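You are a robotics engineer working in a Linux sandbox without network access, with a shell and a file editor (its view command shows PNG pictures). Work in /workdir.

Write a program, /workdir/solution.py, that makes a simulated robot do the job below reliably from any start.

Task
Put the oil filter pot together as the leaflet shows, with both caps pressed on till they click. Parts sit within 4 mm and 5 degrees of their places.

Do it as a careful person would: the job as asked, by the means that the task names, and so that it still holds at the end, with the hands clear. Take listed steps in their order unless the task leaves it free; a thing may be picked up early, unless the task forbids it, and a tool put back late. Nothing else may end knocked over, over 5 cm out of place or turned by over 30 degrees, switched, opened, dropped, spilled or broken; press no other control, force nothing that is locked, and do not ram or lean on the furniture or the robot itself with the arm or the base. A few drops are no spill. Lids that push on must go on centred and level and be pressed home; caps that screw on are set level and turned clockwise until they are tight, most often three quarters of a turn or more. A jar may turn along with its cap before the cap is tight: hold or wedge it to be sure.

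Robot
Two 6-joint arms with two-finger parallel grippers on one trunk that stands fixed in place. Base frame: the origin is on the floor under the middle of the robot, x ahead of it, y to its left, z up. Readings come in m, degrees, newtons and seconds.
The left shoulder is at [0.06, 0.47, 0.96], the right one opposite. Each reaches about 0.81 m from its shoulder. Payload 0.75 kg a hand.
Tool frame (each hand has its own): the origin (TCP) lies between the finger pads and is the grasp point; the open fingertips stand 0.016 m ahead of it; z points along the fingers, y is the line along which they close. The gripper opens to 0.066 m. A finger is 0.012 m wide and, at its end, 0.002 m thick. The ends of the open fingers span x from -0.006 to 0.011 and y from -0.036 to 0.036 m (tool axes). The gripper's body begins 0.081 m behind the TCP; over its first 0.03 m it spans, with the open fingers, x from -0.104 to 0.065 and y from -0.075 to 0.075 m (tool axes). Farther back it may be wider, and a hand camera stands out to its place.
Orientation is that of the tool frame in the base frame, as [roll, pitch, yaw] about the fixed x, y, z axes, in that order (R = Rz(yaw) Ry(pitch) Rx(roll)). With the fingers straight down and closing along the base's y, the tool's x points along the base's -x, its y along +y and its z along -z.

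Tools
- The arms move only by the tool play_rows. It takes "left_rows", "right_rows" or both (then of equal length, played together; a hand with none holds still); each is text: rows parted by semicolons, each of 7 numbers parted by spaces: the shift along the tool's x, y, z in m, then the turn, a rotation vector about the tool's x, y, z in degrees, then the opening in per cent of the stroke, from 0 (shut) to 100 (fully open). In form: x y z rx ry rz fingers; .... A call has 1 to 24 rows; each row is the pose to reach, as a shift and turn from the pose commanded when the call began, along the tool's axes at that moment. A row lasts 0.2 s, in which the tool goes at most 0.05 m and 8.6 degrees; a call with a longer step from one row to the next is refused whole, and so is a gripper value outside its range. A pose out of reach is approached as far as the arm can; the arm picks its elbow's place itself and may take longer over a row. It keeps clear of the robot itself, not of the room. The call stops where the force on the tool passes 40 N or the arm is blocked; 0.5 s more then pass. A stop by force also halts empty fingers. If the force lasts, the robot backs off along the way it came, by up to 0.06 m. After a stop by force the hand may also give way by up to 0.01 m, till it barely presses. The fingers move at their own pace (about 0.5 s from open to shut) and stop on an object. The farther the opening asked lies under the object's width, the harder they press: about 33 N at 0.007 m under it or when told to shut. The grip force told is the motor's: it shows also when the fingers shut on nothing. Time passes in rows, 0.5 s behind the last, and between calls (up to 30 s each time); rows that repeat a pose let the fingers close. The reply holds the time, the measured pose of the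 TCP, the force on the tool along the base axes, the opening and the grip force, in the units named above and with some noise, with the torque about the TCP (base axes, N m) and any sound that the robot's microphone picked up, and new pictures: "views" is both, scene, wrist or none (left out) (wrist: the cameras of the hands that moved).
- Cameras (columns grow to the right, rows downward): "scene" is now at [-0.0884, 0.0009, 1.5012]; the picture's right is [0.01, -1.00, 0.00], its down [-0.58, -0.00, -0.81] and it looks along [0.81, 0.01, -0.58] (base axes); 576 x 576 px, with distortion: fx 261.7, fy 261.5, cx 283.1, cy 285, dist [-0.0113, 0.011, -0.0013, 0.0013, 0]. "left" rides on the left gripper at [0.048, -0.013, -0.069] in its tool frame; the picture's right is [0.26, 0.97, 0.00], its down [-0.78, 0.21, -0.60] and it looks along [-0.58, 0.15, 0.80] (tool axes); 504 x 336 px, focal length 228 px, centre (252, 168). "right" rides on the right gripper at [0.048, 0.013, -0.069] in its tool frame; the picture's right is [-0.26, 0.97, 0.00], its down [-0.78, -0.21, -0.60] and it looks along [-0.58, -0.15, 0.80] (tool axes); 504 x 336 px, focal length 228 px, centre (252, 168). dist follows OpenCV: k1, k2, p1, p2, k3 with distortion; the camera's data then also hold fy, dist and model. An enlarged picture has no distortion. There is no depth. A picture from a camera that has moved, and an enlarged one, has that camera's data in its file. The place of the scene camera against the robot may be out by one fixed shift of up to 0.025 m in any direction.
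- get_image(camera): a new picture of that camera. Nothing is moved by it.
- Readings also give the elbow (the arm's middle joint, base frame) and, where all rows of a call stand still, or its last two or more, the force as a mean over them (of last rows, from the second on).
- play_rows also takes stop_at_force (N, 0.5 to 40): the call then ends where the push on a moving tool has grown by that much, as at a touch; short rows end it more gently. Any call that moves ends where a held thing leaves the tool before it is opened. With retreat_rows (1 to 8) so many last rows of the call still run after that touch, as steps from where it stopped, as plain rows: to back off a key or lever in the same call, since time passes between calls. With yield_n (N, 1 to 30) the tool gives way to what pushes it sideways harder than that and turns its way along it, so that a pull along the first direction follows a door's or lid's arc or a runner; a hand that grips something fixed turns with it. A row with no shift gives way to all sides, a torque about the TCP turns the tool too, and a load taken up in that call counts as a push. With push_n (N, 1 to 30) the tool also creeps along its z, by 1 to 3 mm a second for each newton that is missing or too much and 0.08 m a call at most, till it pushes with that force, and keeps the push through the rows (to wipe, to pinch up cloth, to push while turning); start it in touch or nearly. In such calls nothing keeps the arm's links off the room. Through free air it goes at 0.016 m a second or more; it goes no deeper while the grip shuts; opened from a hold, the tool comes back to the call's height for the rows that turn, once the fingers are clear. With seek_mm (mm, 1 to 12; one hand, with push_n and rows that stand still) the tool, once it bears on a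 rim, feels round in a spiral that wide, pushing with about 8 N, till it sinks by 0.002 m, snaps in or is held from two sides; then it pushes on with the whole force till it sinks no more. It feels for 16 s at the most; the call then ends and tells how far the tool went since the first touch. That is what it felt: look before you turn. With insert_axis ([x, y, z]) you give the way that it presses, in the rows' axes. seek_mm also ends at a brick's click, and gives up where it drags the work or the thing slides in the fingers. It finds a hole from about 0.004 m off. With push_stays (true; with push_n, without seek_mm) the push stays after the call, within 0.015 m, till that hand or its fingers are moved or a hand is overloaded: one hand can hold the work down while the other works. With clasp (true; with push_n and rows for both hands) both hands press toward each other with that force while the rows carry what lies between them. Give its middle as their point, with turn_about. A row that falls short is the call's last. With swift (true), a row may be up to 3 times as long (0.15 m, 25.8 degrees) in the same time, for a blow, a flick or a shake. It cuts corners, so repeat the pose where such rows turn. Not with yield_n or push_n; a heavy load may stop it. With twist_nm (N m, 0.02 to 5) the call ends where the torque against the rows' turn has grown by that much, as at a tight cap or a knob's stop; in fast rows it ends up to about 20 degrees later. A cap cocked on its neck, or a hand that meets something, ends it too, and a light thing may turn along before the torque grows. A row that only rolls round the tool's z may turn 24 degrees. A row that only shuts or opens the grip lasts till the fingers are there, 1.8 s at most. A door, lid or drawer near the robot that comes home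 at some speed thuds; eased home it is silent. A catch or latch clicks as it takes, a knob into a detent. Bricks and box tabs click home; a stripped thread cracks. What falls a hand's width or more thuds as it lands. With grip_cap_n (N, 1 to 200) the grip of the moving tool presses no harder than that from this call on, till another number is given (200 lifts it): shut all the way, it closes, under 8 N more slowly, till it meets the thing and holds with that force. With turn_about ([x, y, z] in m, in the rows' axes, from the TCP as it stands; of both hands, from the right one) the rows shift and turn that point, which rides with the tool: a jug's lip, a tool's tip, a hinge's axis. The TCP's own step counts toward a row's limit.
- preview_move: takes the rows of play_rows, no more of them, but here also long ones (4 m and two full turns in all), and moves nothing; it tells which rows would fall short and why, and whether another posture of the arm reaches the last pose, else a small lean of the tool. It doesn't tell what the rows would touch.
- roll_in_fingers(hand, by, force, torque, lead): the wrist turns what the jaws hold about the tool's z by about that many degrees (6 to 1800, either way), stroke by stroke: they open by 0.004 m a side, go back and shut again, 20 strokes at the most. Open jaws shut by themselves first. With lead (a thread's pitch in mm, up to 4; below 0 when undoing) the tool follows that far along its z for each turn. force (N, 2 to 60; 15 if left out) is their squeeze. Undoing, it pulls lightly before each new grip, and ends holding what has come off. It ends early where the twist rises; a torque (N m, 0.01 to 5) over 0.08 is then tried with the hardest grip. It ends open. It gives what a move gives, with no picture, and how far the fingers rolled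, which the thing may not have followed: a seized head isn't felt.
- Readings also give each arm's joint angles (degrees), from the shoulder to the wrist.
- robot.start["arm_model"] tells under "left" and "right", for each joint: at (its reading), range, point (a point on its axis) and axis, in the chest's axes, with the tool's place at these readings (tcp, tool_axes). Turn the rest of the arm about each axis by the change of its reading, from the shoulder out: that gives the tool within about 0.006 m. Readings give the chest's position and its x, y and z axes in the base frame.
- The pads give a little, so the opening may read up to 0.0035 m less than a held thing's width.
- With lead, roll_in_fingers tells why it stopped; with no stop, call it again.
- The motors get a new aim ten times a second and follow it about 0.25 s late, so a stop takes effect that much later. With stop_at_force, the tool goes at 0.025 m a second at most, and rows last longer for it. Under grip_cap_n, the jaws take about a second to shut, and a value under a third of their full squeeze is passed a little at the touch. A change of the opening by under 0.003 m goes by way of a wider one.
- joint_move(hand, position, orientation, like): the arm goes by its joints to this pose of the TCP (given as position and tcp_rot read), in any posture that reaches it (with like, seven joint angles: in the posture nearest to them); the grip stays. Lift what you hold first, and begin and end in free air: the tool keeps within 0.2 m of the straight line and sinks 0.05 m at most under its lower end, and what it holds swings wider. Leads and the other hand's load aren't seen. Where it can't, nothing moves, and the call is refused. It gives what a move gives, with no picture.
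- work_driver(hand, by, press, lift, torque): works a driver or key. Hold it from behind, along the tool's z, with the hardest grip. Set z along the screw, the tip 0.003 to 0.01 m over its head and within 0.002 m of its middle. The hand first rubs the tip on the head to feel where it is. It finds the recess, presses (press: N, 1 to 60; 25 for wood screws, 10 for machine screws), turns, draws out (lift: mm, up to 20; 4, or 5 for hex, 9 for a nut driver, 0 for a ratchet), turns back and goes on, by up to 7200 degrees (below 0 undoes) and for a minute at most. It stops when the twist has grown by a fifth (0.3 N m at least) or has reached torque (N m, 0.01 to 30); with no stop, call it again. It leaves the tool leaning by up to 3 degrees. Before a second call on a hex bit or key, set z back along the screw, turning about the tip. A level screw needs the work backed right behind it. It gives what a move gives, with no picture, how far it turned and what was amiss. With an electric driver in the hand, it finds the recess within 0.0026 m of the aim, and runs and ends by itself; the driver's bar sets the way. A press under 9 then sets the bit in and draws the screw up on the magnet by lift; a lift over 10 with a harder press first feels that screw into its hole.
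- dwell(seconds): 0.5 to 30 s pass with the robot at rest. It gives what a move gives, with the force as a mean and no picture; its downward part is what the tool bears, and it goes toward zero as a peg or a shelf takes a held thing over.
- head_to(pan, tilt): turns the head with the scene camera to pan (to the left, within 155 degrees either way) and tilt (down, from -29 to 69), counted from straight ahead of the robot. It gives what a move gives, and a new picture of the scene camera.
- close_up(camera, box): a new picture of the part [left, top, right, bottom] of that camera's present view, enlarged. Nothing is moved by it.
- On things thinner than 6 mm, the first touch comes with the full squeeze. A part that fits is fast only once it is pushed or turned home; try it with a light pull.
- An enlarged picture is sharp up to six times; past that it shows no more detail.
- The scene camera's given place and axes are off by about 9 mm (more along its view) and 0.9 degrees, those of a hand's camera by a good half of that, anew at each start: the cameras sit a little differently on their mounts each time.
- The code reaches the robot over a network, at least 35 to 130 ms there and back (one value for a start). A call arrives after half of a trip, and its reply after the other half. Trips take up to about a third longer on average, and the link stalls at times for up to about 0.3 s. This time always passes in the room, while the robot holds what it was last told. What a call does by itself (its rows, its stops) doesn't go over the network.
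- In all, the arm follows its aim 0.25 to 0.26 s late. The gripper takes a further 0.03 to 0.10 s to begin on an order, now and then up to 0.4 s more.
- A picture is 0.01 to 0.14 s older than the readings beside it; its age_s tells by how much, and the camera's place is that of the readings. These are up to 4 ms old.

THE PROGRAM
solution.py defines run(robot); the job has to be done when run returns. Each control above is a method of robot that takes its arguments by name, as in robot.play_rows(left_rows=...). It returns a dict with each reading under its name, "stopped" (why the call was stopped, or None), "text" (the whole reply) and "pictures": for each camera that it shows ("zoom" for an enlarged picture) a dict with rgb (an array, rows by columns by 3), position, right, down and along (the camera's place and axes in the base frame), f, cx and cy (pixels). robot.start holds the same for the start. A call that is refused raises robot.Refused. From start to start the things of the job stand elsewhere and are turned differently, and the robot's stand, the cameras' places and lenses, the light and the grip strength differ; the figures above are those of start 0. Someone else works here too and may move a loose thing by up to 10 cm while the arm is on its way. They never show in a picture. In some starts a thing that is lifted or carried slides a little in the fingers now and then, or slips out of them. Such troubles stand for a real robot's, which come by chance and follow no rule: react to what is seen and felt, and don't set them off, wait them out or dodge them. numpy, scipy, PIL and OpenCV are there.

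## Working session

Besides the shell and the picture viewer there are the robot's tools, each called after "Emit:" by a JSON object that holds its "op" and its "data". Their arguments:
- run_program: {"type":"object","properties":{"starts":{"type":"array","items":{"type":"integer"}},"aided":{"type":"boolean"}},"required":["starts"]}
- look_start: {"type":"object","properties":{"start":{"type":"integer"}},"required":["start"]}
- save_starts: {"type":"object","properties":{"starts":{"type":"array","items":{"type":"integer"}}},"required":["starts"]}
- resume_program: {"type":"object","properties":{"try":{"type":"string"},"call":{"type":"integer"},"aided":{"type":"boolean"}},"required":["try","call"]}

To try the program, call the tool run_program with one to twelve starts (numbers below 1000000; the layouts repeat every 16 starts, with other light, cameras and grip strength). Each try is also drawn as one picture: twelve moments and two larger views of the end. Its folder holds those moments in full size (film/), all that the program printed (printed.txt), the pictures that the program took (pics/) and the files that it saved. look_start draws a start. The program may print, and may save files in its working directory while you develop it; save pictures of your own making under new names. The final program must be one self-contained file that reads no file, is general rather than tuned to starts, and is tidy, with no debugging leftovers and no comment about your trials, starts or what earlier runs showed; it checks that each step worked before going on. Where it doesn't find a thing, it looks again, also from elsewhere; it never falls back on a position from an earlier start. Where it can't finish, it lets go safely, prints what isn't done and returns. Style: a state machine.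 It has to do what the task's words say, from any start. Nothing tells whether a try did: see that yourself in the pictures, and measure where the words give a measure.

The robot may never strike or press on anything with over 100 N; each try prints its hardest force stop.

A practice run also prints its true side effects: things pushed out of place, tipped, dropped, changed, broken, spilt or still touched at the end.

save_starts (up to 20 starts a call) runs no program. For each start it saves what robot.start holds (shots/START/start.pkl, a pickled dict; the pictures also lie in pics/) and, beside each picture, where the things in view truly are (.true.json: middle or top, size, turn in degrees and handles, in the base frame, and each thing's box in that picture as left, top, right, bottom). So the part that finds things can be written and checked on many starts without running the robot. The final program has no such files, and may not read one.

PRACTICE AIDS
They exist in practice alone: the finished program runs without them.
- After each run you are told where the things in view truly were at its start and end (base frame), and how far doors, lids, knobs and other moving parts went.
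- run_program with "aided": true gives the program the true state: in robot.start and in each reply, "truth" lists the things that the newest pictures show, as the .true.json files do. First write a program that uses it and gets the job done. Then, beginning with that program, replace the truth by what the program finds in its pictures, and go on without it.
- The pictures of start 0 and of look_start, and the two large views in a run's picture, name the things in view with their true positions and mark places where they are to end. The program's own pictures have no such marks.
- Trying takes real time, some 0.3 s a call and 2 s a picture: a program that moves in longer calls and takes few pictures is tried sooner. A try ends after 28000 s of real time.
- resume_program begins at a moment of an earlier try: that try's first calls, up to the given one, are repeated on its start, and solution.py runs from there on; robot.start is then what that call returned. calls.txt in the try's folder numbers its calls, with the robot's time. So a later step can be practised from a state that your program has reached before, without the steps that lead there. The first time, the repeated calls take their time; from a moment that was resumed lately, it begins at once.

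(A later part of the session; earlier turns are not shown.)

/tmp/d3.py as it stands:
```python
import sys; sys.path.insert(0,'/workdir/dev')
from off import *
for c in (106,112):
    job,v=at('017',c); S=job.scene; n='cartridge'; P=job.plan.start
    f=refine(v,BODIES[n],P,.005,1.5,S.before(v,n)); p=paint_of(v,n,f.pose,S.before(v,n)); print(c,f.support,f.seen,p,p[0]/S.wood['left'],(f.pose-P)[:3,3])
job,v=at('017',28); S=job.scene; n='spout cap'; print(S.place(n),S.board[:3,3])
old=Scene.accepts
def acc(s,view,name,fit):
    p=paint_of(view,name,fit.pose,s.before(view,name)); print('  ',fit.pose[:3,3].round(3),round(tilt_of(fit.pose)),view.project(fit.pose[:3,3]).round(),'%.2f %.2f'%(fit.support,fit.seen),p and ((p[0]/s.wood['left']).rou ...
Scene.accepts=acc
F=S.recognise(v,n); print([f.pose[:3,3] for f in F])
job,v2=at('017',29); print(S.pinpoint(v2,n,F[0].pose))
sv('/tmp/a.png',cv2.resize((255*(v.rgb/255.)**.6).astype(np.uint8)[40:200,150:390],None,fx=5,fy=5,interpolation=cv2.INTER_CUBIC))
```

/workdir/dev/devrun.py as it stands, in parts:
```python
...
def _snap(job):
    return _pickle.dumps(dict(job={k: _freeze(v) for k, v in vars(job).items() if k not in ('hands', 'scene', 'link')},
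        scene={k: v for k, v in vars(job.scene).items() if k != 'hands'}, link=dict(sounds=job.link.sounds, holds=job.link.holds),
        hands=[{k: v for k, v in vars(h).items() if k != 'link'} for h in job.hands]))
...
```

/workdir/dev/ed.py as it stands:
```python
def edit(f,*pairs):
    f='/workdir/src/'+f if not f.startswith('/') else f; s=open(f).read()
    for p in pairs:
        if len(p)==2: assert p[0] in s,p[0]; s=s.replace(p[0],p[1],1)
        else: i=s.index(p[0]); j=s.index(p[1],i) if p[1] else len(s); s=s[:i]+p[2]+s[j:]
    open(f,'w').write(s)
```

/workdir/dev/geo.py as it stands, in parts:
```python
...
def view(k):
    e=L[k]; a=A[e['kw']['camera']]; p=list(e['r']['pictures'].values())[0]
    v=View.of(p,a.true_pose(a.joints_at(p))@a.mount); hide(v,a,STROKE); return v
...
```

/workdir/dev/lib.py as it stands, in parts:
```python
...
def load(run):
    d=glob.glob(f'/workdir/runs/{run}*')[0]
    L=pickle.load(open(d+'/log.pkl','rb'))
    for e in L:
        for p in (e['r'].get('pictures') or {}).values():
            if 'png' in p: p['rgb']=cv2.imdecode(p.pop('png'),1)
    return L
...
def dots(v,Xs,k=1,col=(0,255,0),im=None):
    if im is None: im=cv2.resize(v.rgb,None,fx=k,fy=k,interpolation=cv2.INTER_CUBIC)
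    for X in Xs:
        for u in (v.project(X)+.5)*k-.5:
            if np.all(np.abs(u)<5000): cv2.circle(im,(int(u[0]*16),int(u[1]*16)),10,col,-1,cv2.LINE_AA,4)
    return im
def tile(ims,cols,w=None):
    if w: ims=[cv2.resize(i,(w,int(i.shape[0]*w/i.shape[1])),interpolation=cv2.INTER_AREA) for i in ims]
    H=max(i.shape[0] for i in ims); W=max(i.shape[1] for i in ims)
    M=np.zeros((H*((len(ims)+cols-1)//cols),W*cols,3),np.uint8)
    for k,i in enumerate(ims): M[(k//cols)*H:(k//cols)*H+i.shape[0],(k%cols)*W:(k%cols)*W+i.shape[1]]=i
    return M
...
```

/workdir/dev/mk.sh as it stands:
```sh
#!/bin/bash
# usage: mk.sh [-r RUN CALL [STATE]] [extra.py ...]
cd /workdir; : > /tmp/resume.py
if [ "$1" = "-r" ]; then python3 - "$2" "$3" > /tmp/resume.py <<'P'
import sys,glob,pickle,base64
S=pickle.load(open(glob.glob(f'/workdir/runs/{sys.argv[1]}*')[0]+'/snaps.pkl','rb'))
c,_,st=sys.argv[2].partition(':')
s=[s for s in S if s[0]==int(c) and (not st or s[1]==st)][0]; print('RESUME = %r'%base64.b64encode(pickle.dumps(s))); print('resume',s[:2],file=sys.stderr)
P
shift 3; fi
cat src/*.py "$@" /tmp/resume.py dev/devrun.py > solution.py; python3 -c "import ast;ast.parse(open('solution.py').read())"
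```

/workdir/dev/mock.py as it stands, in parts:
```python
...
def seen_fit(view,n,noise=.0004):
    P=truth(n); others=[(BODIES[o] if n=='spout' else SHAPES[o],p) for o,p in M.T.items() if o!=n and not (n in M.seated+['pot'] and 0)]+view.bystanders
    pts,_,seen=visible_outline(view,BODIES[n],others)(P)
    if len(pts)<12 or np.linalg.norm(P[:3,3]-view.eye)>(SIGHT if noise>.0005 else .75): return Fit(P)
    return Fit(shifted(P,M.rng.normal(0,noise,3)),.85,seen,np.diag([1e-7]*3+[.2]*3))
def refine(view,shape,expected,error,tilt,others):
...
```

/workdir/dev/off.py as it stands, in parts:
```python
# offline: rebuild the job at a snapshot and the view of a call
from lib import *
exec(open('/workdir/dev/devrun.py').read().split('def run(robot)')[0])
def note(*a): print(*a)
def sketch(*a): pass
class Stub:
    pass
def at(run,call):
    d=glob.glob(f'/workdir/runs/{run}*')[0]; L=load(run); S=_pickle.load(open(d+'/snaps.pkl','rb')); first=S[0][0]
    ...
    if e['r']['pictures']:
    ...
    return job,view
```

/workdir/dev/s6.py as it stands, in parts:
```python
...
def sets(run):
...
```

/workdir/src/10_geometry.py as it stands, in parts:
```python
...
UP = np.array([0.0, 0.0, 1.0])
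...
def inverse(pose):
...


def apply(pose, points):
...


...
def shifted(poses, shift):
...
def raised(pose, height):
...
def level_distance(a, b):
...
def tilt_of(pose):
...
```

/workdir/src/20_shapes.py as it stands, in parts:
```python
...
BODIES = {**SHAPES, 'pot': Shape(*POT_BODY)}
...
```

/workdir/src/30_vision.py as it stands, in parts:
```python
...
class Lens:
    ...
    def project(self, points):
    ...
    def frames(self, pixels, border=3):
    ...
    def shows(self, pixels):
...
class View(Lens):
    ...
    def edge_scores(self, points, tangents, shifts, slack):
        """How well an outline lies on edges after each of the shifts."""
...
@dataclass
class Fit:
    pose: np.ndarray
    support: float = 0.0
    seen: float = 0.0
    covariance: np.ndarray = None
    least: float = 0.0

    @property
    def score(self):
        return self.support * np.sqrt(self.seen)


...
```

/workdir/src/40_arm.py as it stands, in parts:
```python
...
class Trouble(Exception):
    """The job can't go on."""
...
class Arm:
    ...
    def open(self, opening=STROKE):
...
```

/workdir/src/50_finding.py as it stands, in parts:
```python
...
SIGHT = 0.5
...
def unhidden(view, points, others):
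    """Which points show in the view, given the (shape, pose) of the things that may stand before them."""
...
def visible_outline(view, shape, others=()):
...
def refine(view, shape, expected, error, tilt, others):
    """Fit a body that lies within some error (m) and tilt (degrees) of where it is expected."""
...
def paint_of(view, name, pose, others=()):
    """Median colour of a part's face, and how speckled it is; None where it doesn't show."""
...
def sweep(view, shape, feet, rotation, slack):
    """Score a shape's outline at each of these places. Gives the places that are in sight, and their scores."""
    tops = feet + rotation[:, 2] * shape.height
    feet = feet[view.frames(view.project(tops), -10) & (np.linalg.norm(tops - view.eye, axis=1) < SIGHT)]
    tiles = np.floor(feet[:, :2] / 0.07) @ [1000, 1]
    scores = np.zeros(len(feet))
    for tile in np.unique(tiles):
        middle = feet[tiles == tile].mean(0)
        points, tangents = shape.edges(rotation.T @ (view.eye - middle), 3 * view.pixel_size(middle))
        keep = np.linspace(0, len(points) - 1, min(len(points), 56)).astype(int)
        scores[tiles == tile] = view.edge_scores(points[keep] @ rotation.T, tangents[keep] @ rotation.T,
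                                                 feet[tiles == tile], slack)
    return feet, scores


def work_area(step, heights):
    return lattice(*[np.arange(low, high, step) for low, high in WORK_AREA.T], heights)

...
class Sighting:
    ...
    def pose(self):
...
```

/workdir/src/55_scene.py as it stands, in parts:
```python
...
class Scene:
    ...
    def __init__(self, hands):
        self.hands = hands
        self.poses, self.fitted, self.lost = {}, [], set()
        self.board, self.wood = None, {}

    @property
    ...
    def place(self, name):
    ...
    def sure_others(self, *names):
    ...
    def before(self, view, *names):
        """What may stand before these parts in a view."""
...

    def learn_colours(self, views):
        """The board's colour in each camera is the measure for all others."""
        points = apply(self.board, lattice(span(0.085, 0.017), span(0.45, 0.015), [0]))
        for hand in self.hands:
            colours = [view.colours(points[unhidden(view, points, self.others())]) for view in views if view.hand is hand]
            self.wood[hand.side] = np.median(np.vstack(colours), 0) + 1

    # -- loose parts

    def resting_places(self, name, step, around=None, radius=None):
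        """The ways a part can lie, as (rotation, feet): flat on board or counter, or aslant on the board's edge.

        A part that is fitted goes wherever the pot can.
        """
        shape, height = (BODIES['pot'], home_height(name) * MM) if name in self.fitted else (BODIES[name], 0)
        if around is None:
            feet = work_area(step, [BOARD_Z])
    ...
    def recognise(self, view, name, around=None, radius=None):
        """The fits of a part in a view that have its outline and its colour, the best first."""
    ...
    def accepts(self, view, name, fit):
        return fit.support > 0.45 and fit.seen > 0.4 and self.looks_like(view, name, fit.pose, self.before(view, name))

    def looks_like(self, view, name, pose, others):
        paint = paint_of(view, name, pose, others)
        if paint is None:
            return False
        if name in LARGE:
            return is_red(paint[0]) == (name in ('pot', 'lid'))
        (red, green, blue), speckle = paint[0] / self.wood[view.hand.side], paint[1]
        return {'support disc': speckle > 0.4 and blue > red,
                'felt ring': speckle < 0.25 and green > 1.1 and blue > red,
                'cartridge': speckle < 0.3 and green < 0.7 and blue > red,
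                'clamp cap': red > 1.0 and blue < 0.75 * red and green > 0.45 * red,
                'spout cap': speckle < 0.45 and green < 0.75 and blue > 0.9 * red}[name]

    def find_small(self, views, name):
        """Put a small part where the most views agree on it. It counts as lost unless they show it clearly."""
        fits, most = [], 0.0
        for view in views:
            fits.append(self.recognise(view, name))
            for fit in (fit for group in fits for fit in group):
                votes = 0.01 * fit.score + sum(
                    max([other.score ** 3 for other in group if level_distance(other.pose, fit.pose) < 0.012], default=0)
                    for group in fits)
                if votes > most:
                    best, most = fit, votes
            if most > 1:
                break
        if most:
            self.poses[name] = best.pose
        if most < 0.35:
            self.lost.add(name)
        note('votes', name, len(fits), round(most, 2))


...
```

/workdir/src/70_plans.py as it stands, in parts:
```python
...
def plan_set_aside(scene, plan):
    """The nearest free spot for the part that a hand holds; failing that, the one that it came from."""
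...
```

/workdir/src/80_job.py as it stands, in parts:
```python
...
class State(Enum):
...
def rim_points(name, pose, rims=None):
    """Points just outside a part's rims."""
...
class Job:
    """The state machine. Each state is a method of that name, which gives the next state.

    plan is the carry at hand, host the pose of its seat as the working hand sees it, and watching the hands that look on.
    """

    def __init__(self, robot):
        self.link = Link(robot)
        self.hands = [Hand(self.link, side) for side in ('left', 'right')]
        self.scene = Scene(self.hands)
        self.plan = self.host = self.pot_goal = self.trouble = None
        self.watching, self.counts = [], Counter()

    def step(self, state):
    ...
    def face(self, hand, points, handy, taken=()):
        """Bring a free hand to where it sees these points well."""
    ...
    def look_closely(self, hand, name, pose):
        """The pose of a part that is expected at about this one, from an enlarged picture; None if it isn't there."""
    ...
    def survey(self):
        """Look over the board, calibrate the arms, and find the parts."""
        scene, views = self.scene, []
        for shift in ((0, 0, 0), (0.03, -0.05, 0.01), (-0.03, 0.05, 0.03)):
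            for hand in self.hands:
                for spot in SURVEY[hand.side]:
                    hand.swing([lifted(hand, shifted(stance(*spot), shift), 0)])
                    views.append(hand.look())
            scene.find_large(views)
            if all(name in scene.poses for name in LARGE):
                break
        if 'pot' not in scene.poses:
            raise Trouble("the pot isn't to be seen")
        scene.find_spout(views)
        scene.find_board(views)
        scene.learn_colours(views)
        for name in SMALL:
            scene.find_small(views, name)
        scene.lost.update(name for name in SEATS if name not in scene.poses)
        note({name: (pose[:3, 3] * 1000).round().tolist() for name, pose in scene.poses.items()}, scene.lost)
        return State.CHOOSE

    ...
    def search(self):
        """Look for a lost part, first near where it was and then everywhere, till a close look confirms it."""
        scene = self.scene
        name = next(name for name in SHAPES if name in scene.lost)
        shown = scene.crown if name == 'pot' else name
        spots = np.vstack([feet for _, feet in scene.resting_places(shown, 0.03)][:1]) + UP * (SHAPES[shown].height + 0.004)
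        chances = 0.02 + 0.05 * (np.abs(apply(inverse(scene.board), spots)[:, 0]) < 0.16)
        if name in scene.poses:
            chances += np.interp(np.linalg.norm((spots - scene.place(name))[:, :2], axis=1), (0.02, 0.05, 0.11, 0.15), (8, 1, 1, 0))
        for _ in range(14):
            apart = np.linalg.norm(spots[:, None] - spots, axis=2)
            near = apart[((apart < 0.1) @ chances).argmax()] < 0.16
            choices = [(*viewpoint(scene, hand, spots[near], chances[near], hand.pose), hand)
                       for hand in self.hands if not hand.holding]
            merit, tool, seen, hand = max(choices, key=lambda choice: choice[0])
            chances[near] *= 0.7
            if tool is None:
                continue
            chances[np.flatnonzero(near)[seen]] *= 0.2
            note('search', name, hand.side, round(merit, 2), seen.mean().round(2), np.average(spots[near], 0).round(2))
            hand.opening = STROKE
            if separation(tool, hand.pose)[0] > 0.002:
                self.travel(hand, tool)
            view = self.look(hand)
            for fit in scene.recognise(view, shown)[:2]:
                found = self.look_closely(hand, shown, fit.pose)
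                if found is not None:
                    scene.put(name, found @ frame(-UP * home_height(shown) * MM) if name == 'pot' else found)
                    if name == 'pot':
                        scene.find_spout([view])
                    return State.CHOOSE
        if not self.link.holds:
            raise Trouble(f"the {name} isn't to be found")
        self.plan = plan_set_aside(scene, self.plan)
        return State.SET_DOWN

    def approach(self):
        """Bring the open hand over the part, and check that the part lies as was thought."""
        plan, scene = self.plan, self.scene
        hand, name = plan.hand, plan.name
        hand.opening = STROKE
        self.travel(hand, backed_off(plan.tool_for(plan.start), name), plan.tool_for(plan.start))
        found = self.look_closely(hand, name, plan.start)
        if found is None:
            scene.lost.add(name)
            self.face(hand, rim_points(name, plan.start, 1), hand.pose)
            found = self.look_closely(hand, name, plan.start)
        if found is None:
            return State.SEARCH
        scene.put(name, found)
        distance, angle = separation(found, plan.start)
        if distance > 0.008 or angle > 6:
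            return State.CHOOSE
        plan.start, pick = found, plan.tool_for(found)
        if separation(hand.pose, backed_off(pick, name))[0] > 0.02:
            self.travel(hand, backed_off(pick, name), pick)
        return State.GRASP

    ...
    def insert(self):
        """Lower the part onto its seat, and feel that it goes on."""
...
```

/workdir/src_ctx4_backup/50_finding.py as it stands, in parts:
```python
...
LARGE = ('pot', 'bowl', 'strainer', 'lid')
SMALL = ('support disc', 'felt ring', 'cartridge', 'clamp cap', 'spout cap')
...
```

```bash
cd /workdir/dev; export OMP_NUM_THREADS=1 OPENBLAS_NUM_THREADS=1; python3 - <<'E'
from ed import edit
edit('30_vision.py',("class Fit:\n",'''class Fit:
    """A body's pose in a picture. support is the share of its visible outline that lies on edges, least that share in
    the weakest direction, and seen the share of the outline that is visible."""
'''))
edit('50_finding.py',("""    \"\"\"Score a shape's outline at each of these places. Gives the places that are in sight, and their scores.\"\"\"""",
"""    \"\"\"Score a shape's outline at each of these places. Gives the places that are in sight, and their scores.

    The edges that run across the outline's length are scored apart, so that a straight line doesn't pass for it.
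    \"\"\""""),
("        keep = np.linspace(0, len(points) - 1, min(len(points), 56))","    return feet, scores","""        keep = np.linspace(0, len(points) - 1, min(len(points), 56)).astype(int)
        points, tangents = points[keep] @ rotation.T, tangents[keep] @ rotation.T
        normals = view.normals(points + middle, tangents)[1]
        order = np.argsort(np.abs(normals @ np.linalg.eigh(normals.T @ normals)[1][:, 1]))
        across, along = (view.edge_scores(points[group], tangents[group], feet[tiles == tile], slack)
                         for group in np.split(order, [len(order) // 3]))
        scores[tiles == tile] = (across + along + 2 * np.minimum(across, along)) / 4
"""))
edit('55_scene.py',("return fit.support > 0.45 and fit.seen > 0.4 and self.looks_like(view, name, fit.pose, self.before(view, name))",
"return fit.support > 0.45 and fit.least > 0.2 and fit.seen > 0.4 and self.looks_like(view, name, fit.pose)"),
("    def looks_like(self, view, name, pose, others):\n        paint = paint_of(view, name, pose, others)","    def looks_like(self, view, name, pose):\n        paint = paint_of(view, name, pose, self.before(view, name))"),
("        return {'support disc'","    def find_small","""        if speckle > 0.25:
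            return name == 'support disc' and blue > red
        return {'felt ring': green > 0.85 and blue > red,
                'cartridge': green < 0.85 and blue > red,
                'clamp cap': red > 0.7 and blue < 0.75 * red and green > 0.45 * red,
                'spout cap': green < 0.9 and blue > 0.9 * red}.get(name, False)

"""))
edit('80_job.py',("self.face(hand, rim_points(name, plan.start, 1), hand.pose)\n            found = self.look_closely(hand, name, plan.start)\n        if found is None:\n",
"self.face(hand, rim_points(name, plan.start, 1), raised(hand.pose, 0.08))\n            found = self.look_closely(hand, name, plan.start)\n        if found is None:\n            self.refuted.append((name, plan.start))\n"),
("self.watching, self.counts = [], Counter()","self.watching, self.refuted, self.counts = [], [], Counter()"),
("            for fit in scene.recognise(view, shown)[:2]:\n","""            fits = [fit for fit in scene.recognise(view, shown)
                    if all(other != name or level_distance(fit.pose, pose) > 0.012 for other, pose in self.refuted)]
            for fit in fits[:2]:
"""),
("        if not self.link.holds:\n            raise Trouble(f\"the {name} isn't","""        self.plan = plan_set_aside(scene, self.plan)
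        return State.SET_DOWN
""","""        if self.refuted:
            self.refuted.clear()
            return State.SEARCH
        if not self.link.holds:
            raise Trouble(f"the {name} isn't to be found")
"""),
("    plan is the carry at hand, host the pose of its seat as the working hand sees it, and watching the hands that look on.\n",
"    plan is the carry at hand, host the pose of its seat as the working hand sees it, and watching the hands that look on.\n    refuted lists the places where a part was looked for in vain.\n"))
E
sed -i 's/return Fit(shifted(P,M.rng.normal(0,noise,3)),.85,seen,np.diag(\[1e-7\]\*3+\[.2\]\*3))/return Fit(shifted(P,M.rng.normal(0,noise,3)),.85,seen,np.diag([1e-7]*3+[.2]*3),.7)/' mock.py
cat > s8.py <<'E'
from s6 import *
for run in sys.argv[1:]:
    t0=time.time(); S,V,T=sets(run); print(run,'%.1f'%(time.time()-t0),[(n,((S.place(n)-T[n][:3,3])*1000).round()[:2]) for n in LARGE]); t0=time.time()
    for n in SMALL:
        S.find_small(V,n); ok=n in S.poses; print('  ',n,ok and (((S.place(n)-T[n][:3,3])*1000).round(),round(tilt_of(S.poses[n])),round(tilt_of(T[n]))))
    print('%.1f'%(time.time()-t0))
E
(python3 s8.py 008_start0 008_start9 017 > /tmp/o1 & python3 s8.py 008_start10 008_start13 >/tmp/o2; wait); cat /tmp/o1 /tmp/o2;  python3 /tmp/d3.py
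```

```text
008_start0 25.4 [('pot', array([-3.,  4.])), ('bowl', array([-10.,   5.])), ('strainer', array([-1.,  5.])), ('lid', array([-0.,  6.]))]
votes support disc 3 1.01
   support disc (array([-6.,  6.,  1.]), 1, 0)
votes felt ring 4 1.21
   felt ring (array([-8.,  3., -1.]), 19, 18)
votes cartridge 4 1.27
   cartridge (array([-8.,  1., -0.]), 2, 0)
votes clamp cap 3 1.07
   clamp cap (array([-3.,  8.,  0.]), 1, 0)
votes spout cap 4 1.02
   spout cap (array([-4.,  5., -0.]), 2, 0)
5.5
008_start9 29.6 [('pot', array([-4.,  0.])), ('bowl', array([-6., -0.])), ('strainer', array([-3.,  1.])), ('lid', array([-1.,  0.]))]
votes support disc 12 0.81
   support disc (array([-5., -2.,  0.]), 1, 0)
votes felt ring 7 1.27
   felt ring (array([-2.,  7.,  0.]), 1, 0)
votes cartridge 12 0.88
   cartridge (array([-5., -2., -1.]), 1, 0)
votes clamp cap 3 1.15
   clamp cap (array([-3., -1., -1.]), 2, 0)
votes spout cap 12 0.4
   spout cap (array([-4.,  3., -0.]), 2, 0)
15.3
017 1.1 [('pot', array([ 4., -8.])), ('bowl', array([ 8., -9.])), ('strainer', array([ 3., -7.])), ('lid', array([ 1., -7.]))]
votes support disc 4 1.36
   support disc (array([  8., -10.,  -1.]), 2, 0)
votes felt ring 4 1.2
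   felt ring (array([  8., -10.,  -1.]), 2, 0)
votes cartridge 4 1.14
   cartridge (array([  6., -10.,  -1.]), 1, 0)
votes clamp cap 4 1.22
   clamp cap (array([  6., -10.,   1.]), 2, 0)
votes spout cap 9 0.8
   spout cap (array([  5., -10.,  -1.]), 1, 0)
7.6
008_start10 25.7 [('pot', array([ 0., -1.])), ('bowl', array([-1., -2.])), ('strainer', array([ 1., -0.])), ('lid', array([ 1., -1.]))]
votes support disc 4 1.35
   support disc (array([ 2., -2.,  1.]), 1, 0)
votes felt ring 7 1.29
   felt ring (array([ 4., -2.,  1.]), 1, 0)
votes cartridge 4 1.12
   cartridge (array([ 2., -3., -2.]), 1, 0)
votes clamp cap 4 1.62
   clamp cap (array([ 1., -1.,  1.]), 39, 38)
votes spout cap 12 0.06
   spout cap (array([-121., -212.,   12.]), 1, 0)
9.0
008_start13 28.5 [('pot', array([-5.,  1.])), ('bowl', array([-3., -0.])), ('strainer', array([-6.,  1.])), ('lid', array([-7.,  3.]))]
votes support disc 7 1.07
   support disc (array([-5.,  2.,  2.]), 1, 0)
votes felt ring 5 1.12
   felt ring (array([-3., -1.,  1.]), 2, 0)
votes cartridge 5 1.12
   cartridge (array([-1.,  0., -2.]), 0, 0)
votes clamp cap 12 0.47
   clamp cap (array([-4., -1.,  0.]), 2, 0)
votes spout cap 6 1.44
   spout cap (array([-1., -1., -1.]), 5, 0)
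9.8
106 0.740067072605649 1.0 (array([55. , 56. , 59.5]), 0.07414634146341464) [0.40441176 0.47058824 0.595     ] [-0.00038117  0.0029791   0.00011641]
112 0.7532275076600096 1.0 (array([45. , 45. , 48.5]), 0.08029978586723768) [0.33088235 0.37815126 0.485     ] [-0.00243804  0.00131049 -0.00168004]
[0.2832987  0.28721207 0.91361595] [0.38984241 0.1007937  0.926     ]
   [0.282 0.287 0.914] 2 [243.  96.] 0.54 1.00 (array([0.39, 0.44, 0.54]), 0.04)
   [0.295 0.295 0.925] 3 [244.  95.] 0.48 1.00 (array([0.39, 0.44, 0.53]), 0.05)
   [0.265 0.276 0.914] 1 [241. 106.] 0.29 1.00 (array([0.43, 0.5 , 0.64]), 0.04)
   [0.29  0.425 0.924] 38 [131.  16.] 0.42 1.00 (array([0.01, 0.03, 0.04]), 0.82)
   [0.286 0.434 0.922] 42 [120.   9.] 0.56 0.88 (array([0.51, 0.56, 0.7 ]), 0.11)
[array([0.28230937, 0.28657985, 0.91353588]), array([0.29513147, 0.29473198, 0.92499532])]
None
```

```bash
cd /workdir/dev; export OMP_NUM_THREADS=1 OPENBLAS_NUM_THREADS=1; cat > /tmp/d4.py <<'E'
import sys; sys.path.insert(0,'/workdir/dev')
from s6 import *
S,V,T=sets('008_start10'); n='spout cap'; P=shifted(T[n],(.002,-.002,0)); print(P[:3,3],tilt_of(P),apply(inverse(S.board),P[:3,3]))
for m in SMALL[:-1]: S.find_small(V,m)
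ims=[]
for i,v in enumerate(V):
    f=refine(v,BODIES[n],P,.005,1.5,S.before(v,n))
    if f.seen:
        p=paint_of(v,n,f.pose,S.before(v,n)); print(i,'%.2f %.2f %.2f'%(f.support,f.least,f.seen),round(np.linalg.norm(v.eye-P[:3,3]),2),p and ((p[0]/S.wood[v.hand.side]).round(2),round(p[1],2)),[(g.pose[:3,3].round(3),round(g.score,2)) for g in S.recognise(v,n)])
        u=v.project(P[:3,3]).astype(int); im=np.pad(v.rgb,((40,40),(40,40),(0,0)))[u[1]:u[1]+80,u[0]:u[0]+80]; ims.append(cv2.resize((255*(im/255.)**.6).astype(np.uint8),None,fx=5,fy=5,interpolation=cv2.INTER_CUBIC))
sv('/tmp/a.png',tile(ims,4))
E
python3 /tmp/d4.py
```

```text
[0.614 0.12  0.914] 0.0 [ 0.12343436  0.03893099 -0.012     ]
votes support disc 4 1.35
votes felt ring 7 1.29
votes cartridge 4 1.12
votes clamp cap 4 1.62Traceback (most recent call last):
  File "/tmp/d4.py", line 11, in <module>
    sv('/tmp/a.png',tile(ims,4))
                    ~~~~^^^^^^^
  File "/workdir/dev/lib.py", line 21, in tile
    H=max(i.shape[0] for i in ims); W=max(i.shape[1] for i in ims)
ValueError: max() iterable argument is empty
```

View /tmp/a.png

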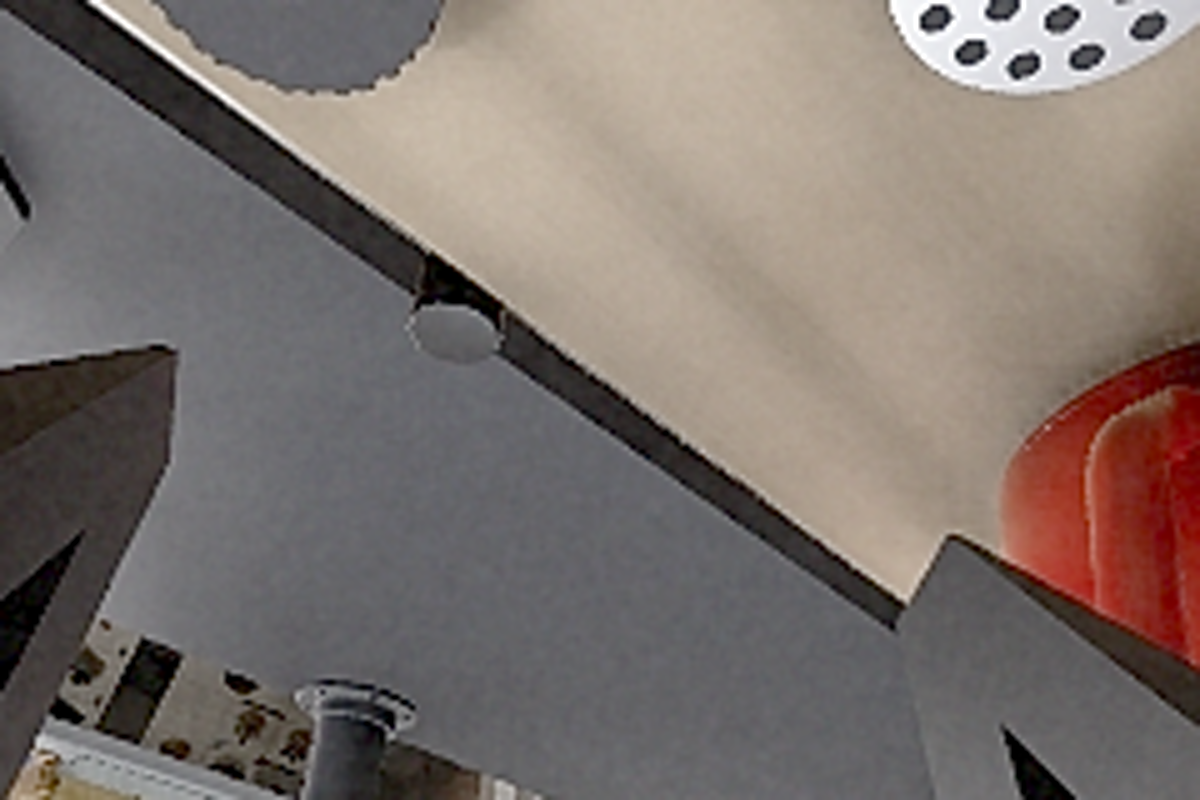

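```bash
cd /workdir/dev; export OMP_NUM_THREADS=1 OPENBLAS_NUM_THREADS=1; cat > /tmp/d4.py <<'E'
import sys; sys.path.insert(0,'/workdir/dev')
from s6 import *
S,V,T=sets('008_start10'); n='spout cap'; P=shifted(T[n],(.002,-.002,0))
for m in SMALL[:-1]: S.find_small(V,m)
print({k:p[:3,3].round(3) for k,p in T.items()})
ims=[]
for i,v in enumerate(V):
    u=v.project(P[:3,3]+UP*.009); print(i,u.round(),v.shows(u),len(visible_outline(v,BODIES[n])(P)[0]),len(visible_outline(v,BODIES[n],S.before(v,n))(P)[0]),round(np.linalg.norm(v.eye-P[:3,3]),2))
    if v.frames(u):
        u=u.astype(int); im=np.pad(dots(v,[P[:3,3][None]+UP*.018]),((40,40),(40,40),(0,0)))[u[1]:u[1]+80,u[0]:u[0]+80]; ims.append(cv2.resize((255*(im/255.)**.6).astype(np.uint8),None,fx=5,fy=5,interpolation=cv2.INTER_CUBIC))
sv('/tmp/a.png',tile(ims,4))
E
python3 /tmp/d4.py
```

```text
votes support disc 4 1.35
votes felt ring 7 1.29
votes cartridge 4 1.12
votes clamp cap 4 1.62
{'pot': array([0.505, 0.093, 0.926]), 'bowl': array([0.517, 0.523, 0.926]), 'support disc': array([0.553, 0.272, 0.926]), 'felt ring': array([0.493, 0.355, 0.926]), 'cartridge': array([0.399, 0.269, 0.926]), 'clamp cap': array([0.387, 0.092, 0.924]), 'strainer': array([ 0.515, -0.113,  0.926]), 'lid': array([ 0.441, -0.304,  0.926]), 'spout cap': array([0.612, 0.122, 0.914]), 'board': array([0.49 , 0.093, 0.926])}
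0 [ 40. 152.] False 0 0 0.6
1 [270. 181.] True 21 0 0.48
2 [209. 181.] True 21 0 0.46
3 [349. 150.] False 0 0 0.4
4 [-110. -641.] False 0 0 0.41
5 [261.  85.] True 20 0 0.35
6 [503. -42.] False 0 0 0.51
7 [549. 139.] False 0 0 0.68
8 [398. 156.] False 0 0 0.53
9 [167. 204.] False 0 0 0.52
10 [ 1533. -1868.] False 0 0 0.49
11 [229. 161.] True 21 0 0.48
```

View /tmp/a.png

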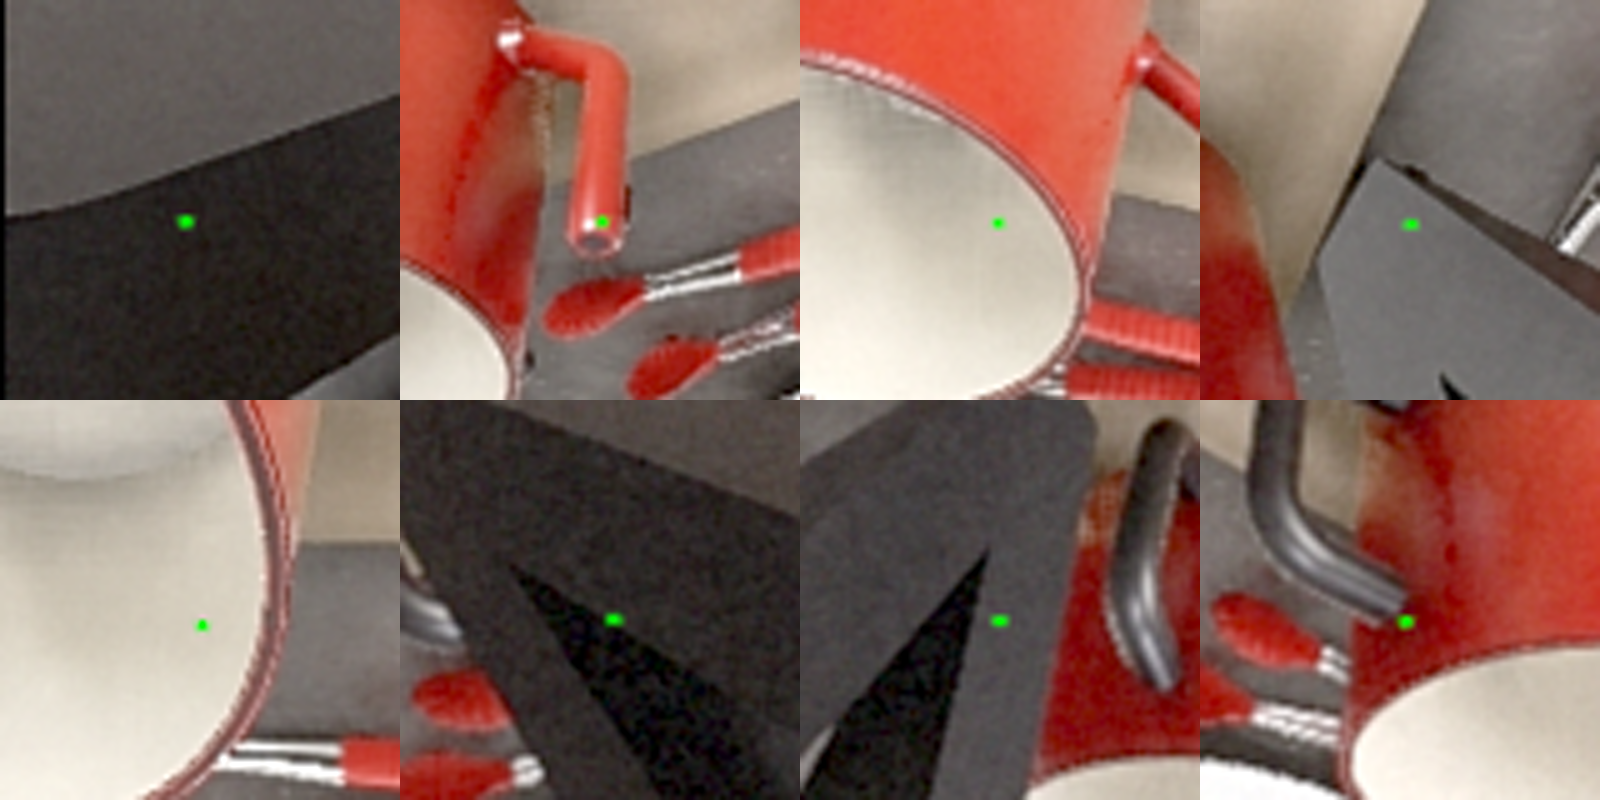

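```bash
cd /workdir/dev; export OMP_NUM_THREADS=1 OPENBLAS_NUM_THREADS=1; grep -c "search " /tmp/mock4_0.txt /tmp/mock15_0.txt /tmp/mock10_0.txt; python3 - <<'E'
from ed import edit
edit('55_scene.py',("        if most:\n            self.poses[name] = best.pose","        if most > 0.1:\n            self.poses[name] = best.pose"),
("        self.board, self.wood = None, {}\n","        self.board, self.wood, self.surveyed = None, {}, []\n"),
("    # -- loose parts\n",'''    def chances(self, name, spots):
        """How likely a lost part is at each spot: near where it was last, or where the first pictures didn't reach."""
        chances = 0.02 + 0.05 * (np.abs(apply(inverse(self.board), spots)[:, 0]) < 0.16)
        if name in self.poses:
            away = np.linalg.norm((spots - self.place(name))[:, :2], axis=1)
            return chances + np.interp(away, (0.02, 0.05, 0.11, 0.15), (8, 1, 1, 0))
        for view in self.surveyed:
            chances[unhidden(view, spots, self.sure_others()) & (np.linalg.norm(spots - view.eye, axis=1) < SIGHT)] *= 0.5
        return chances

    # -- loose parts
'''))
edit('80_job.py',("        chances = 0.02 + 0.05","        for _ in range(14)","        chances = scene.chances(name, spots)\n"),
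("        scene, views = self.scene, []\n","        scene, views = self.scene, self.scene.surveyed\n"))
edit('/workdir/dev/devrun.py',("if k != 'hands'}, link","if k not in ('hands', 'surveyed')}, link"))
E
python3 mock.py 4 15;  grep  "search " /tmp/mock4_0.txt /tmp/mock15_0.txt; python3 - <<'E'
import pickle,glob
S=pickle.load(open(glob.glob('/workdir/runs/017*')[0]+'/snaps.pkl','rb')); print([(s[0],s[1]) for s in S[:36]])
E
```

```text
/tmp/mock4_0.txt:1
/tmp/mock15_0.txt:1
/tmp/mock10_0.txt:1
4 0 {} OK sim 382s calls 187 pics 66 cpu 30 worst 2.0 ('INSERT', 'clamp cap', 114) searches 1
15 0 {} OK sim 367s calls 179 pics 63 cpu 24 worst 2.8 ('PRESS', 'spout cap', 174) searches 1
/tmp/mock4_0.txt:36 search pot left 0.75 0.86 [0.45 0.2  1.05]
/tmp/mock15_0.txt:35 search pot left 0.7 0.82 [0.44 0.22 1.05]
[(0, 'CALIBRATE'), (6, 'SURVEY'), (25, 'CHOOSE'), (25, 'SEARCH'), (29, 'CHOOSE'), (29, 'APPROACH'), (34, 'SEARCH'), (36, 'CHOOSE'), (36, 'APPROACH'), (38, 'GRASP'), (46, 'CARRY'), (48, 'ALIGN'), (54, 'INSERT'), (55, 'RELEASE'), (57, 'INSPECT'), (60, 'CHOOSE'), (60, 'APPROACH'), (62, 'GRASP'), (68, 'CARRY'), (69, 'ALIGN'), (75, 'INSERT'), (78, 'RELEASE'), (80, 'INSPECT'), (82, 'CHOOSE'), (82, 'APPROACH'), (84, 'GRASP'), (90, 'CARRY'), (92, 'ALIGN'), (99, 'INSERT'), (100, 'RELEASE'), (102, 'INSPECT'), (104, 'CHOOSE'), (104, 'APPROACH'), (107, 'SEARCH'), (110, 'CHOOSE'), (110, 'APPROACH')]
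```

```bash
cd /workdir/dev; ./mk.sh -r 017 104:CHOOSE; sed -n 100,108p ../runs/017_start11/calls.txt | cut -c1-150
```

```text
100 175.8 s play_rows
101 176.8 s play_rows
102 178.6 s play_rows
103 179.3 s play_rows
104 179.4 s close_up
105 184.8 s play_rows
106 184.9 s close_up
107 185.3 s close_up
108 188.3 s play_rows
```

Emit:
{"op": "resume_program", "data": {"try": "017_start11", "call": 104}}

```text
start 11: the program ran to its end; ended at 622 s after 309 calls; force stops 1, the hardest at 46 N; side effects: none; picture: runs/018_start11/film.png
truly, at the start (base frame, m): oil filter pot middle [0.403, 0.116, 0.988], turned -90.0 degrees; filter bowl middle [0.337, 0.531, 0.962], turned -3.0 degrees; support disc middle [0.428, 0.299, 0.93], turned 149.0 degrees; felt filter ring middle [0.438, 0.384, 0.931], turned -90.0 degrees; charcoal cartridge middle [0.338, 0.384, 0.935], turned -90.0 degrees; mesh strainer middle [0.387, -0.099, 0.941], turned -90.0 degrees; oil pot lid middle [0.386, -0.271, 0.951], turned -90.0 degrees; clamp cap middle [0.523, 0.408, 0.921], turned -98.0 degrees; spout cap middle [0.276, 0.296, 0.923], turned 2.0 degrees; oil pot leaflet middle [0.41, -0.628, 1.047], turned -87.0 degrees; oil pot board middle [0.388, 0.119, 0.92], turned -90.0 degrees; sheet of paper towel middle [0.605, -0.46, 0.914], its own corners [[0.53, -0.32, 0.914], [0.53, -0.6, 0.914], [0.68, -0.6, 0.914], [0.68, -0.32, 0.915]], 100% lying open; tongs middle [0.6, 0.245, 0.929], turned -86.0 degrees; deep fryer heat dial middle [0.698, -0.565, 1.004], turned to 270.0 degrees (shut 270.0, open 0.0); corner drawer middle [0.477, -0.609, 0.772], slid to 0.0 (shut 0.0, open 0.38)
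truly, at the end (base frame, m): oil filter pot middle [0.403, 0.116, 0.988], turned -90.0 degrees; filter bowl middle [0.403, 0.117, 1.018], turned -46.0 degrees; mesh strainer middle [0.403, 0.116, 1.055], turned -173.0 degrees; oil pot lid middle [0.403, 0.117, 1.075], turned -57.0 degrees; spout cap middle [0.464, 0.186, 0.935], turned -98.0 degrees; oil pot leaflet middle [0.41, -0.628, 1.047], turned -87.0 degrees
truly, parts that move: deep fryer heat dial turns from 270 (shut) to 0 (open) degrees: 270 at the start, 270 to 270 on the way, 270 at the end; corner drawer slides from 0 (shut) to 380 (open) mm: 0 at the start, 0 to 0 on the way, 0 at the end; utensil drawer slides from 0 (shut) to 380 (open) mm: 0 at the start, 0 to 0 on the way, 0 at the end; middle drawer slides from 0 (shut) to 380 (open) mm: 0 at the start, 0 to 0 on the way, 0 at the end
Trouble: the step CHOOSE did not work in 24 tries.
Not done: spout cap not in place.
```

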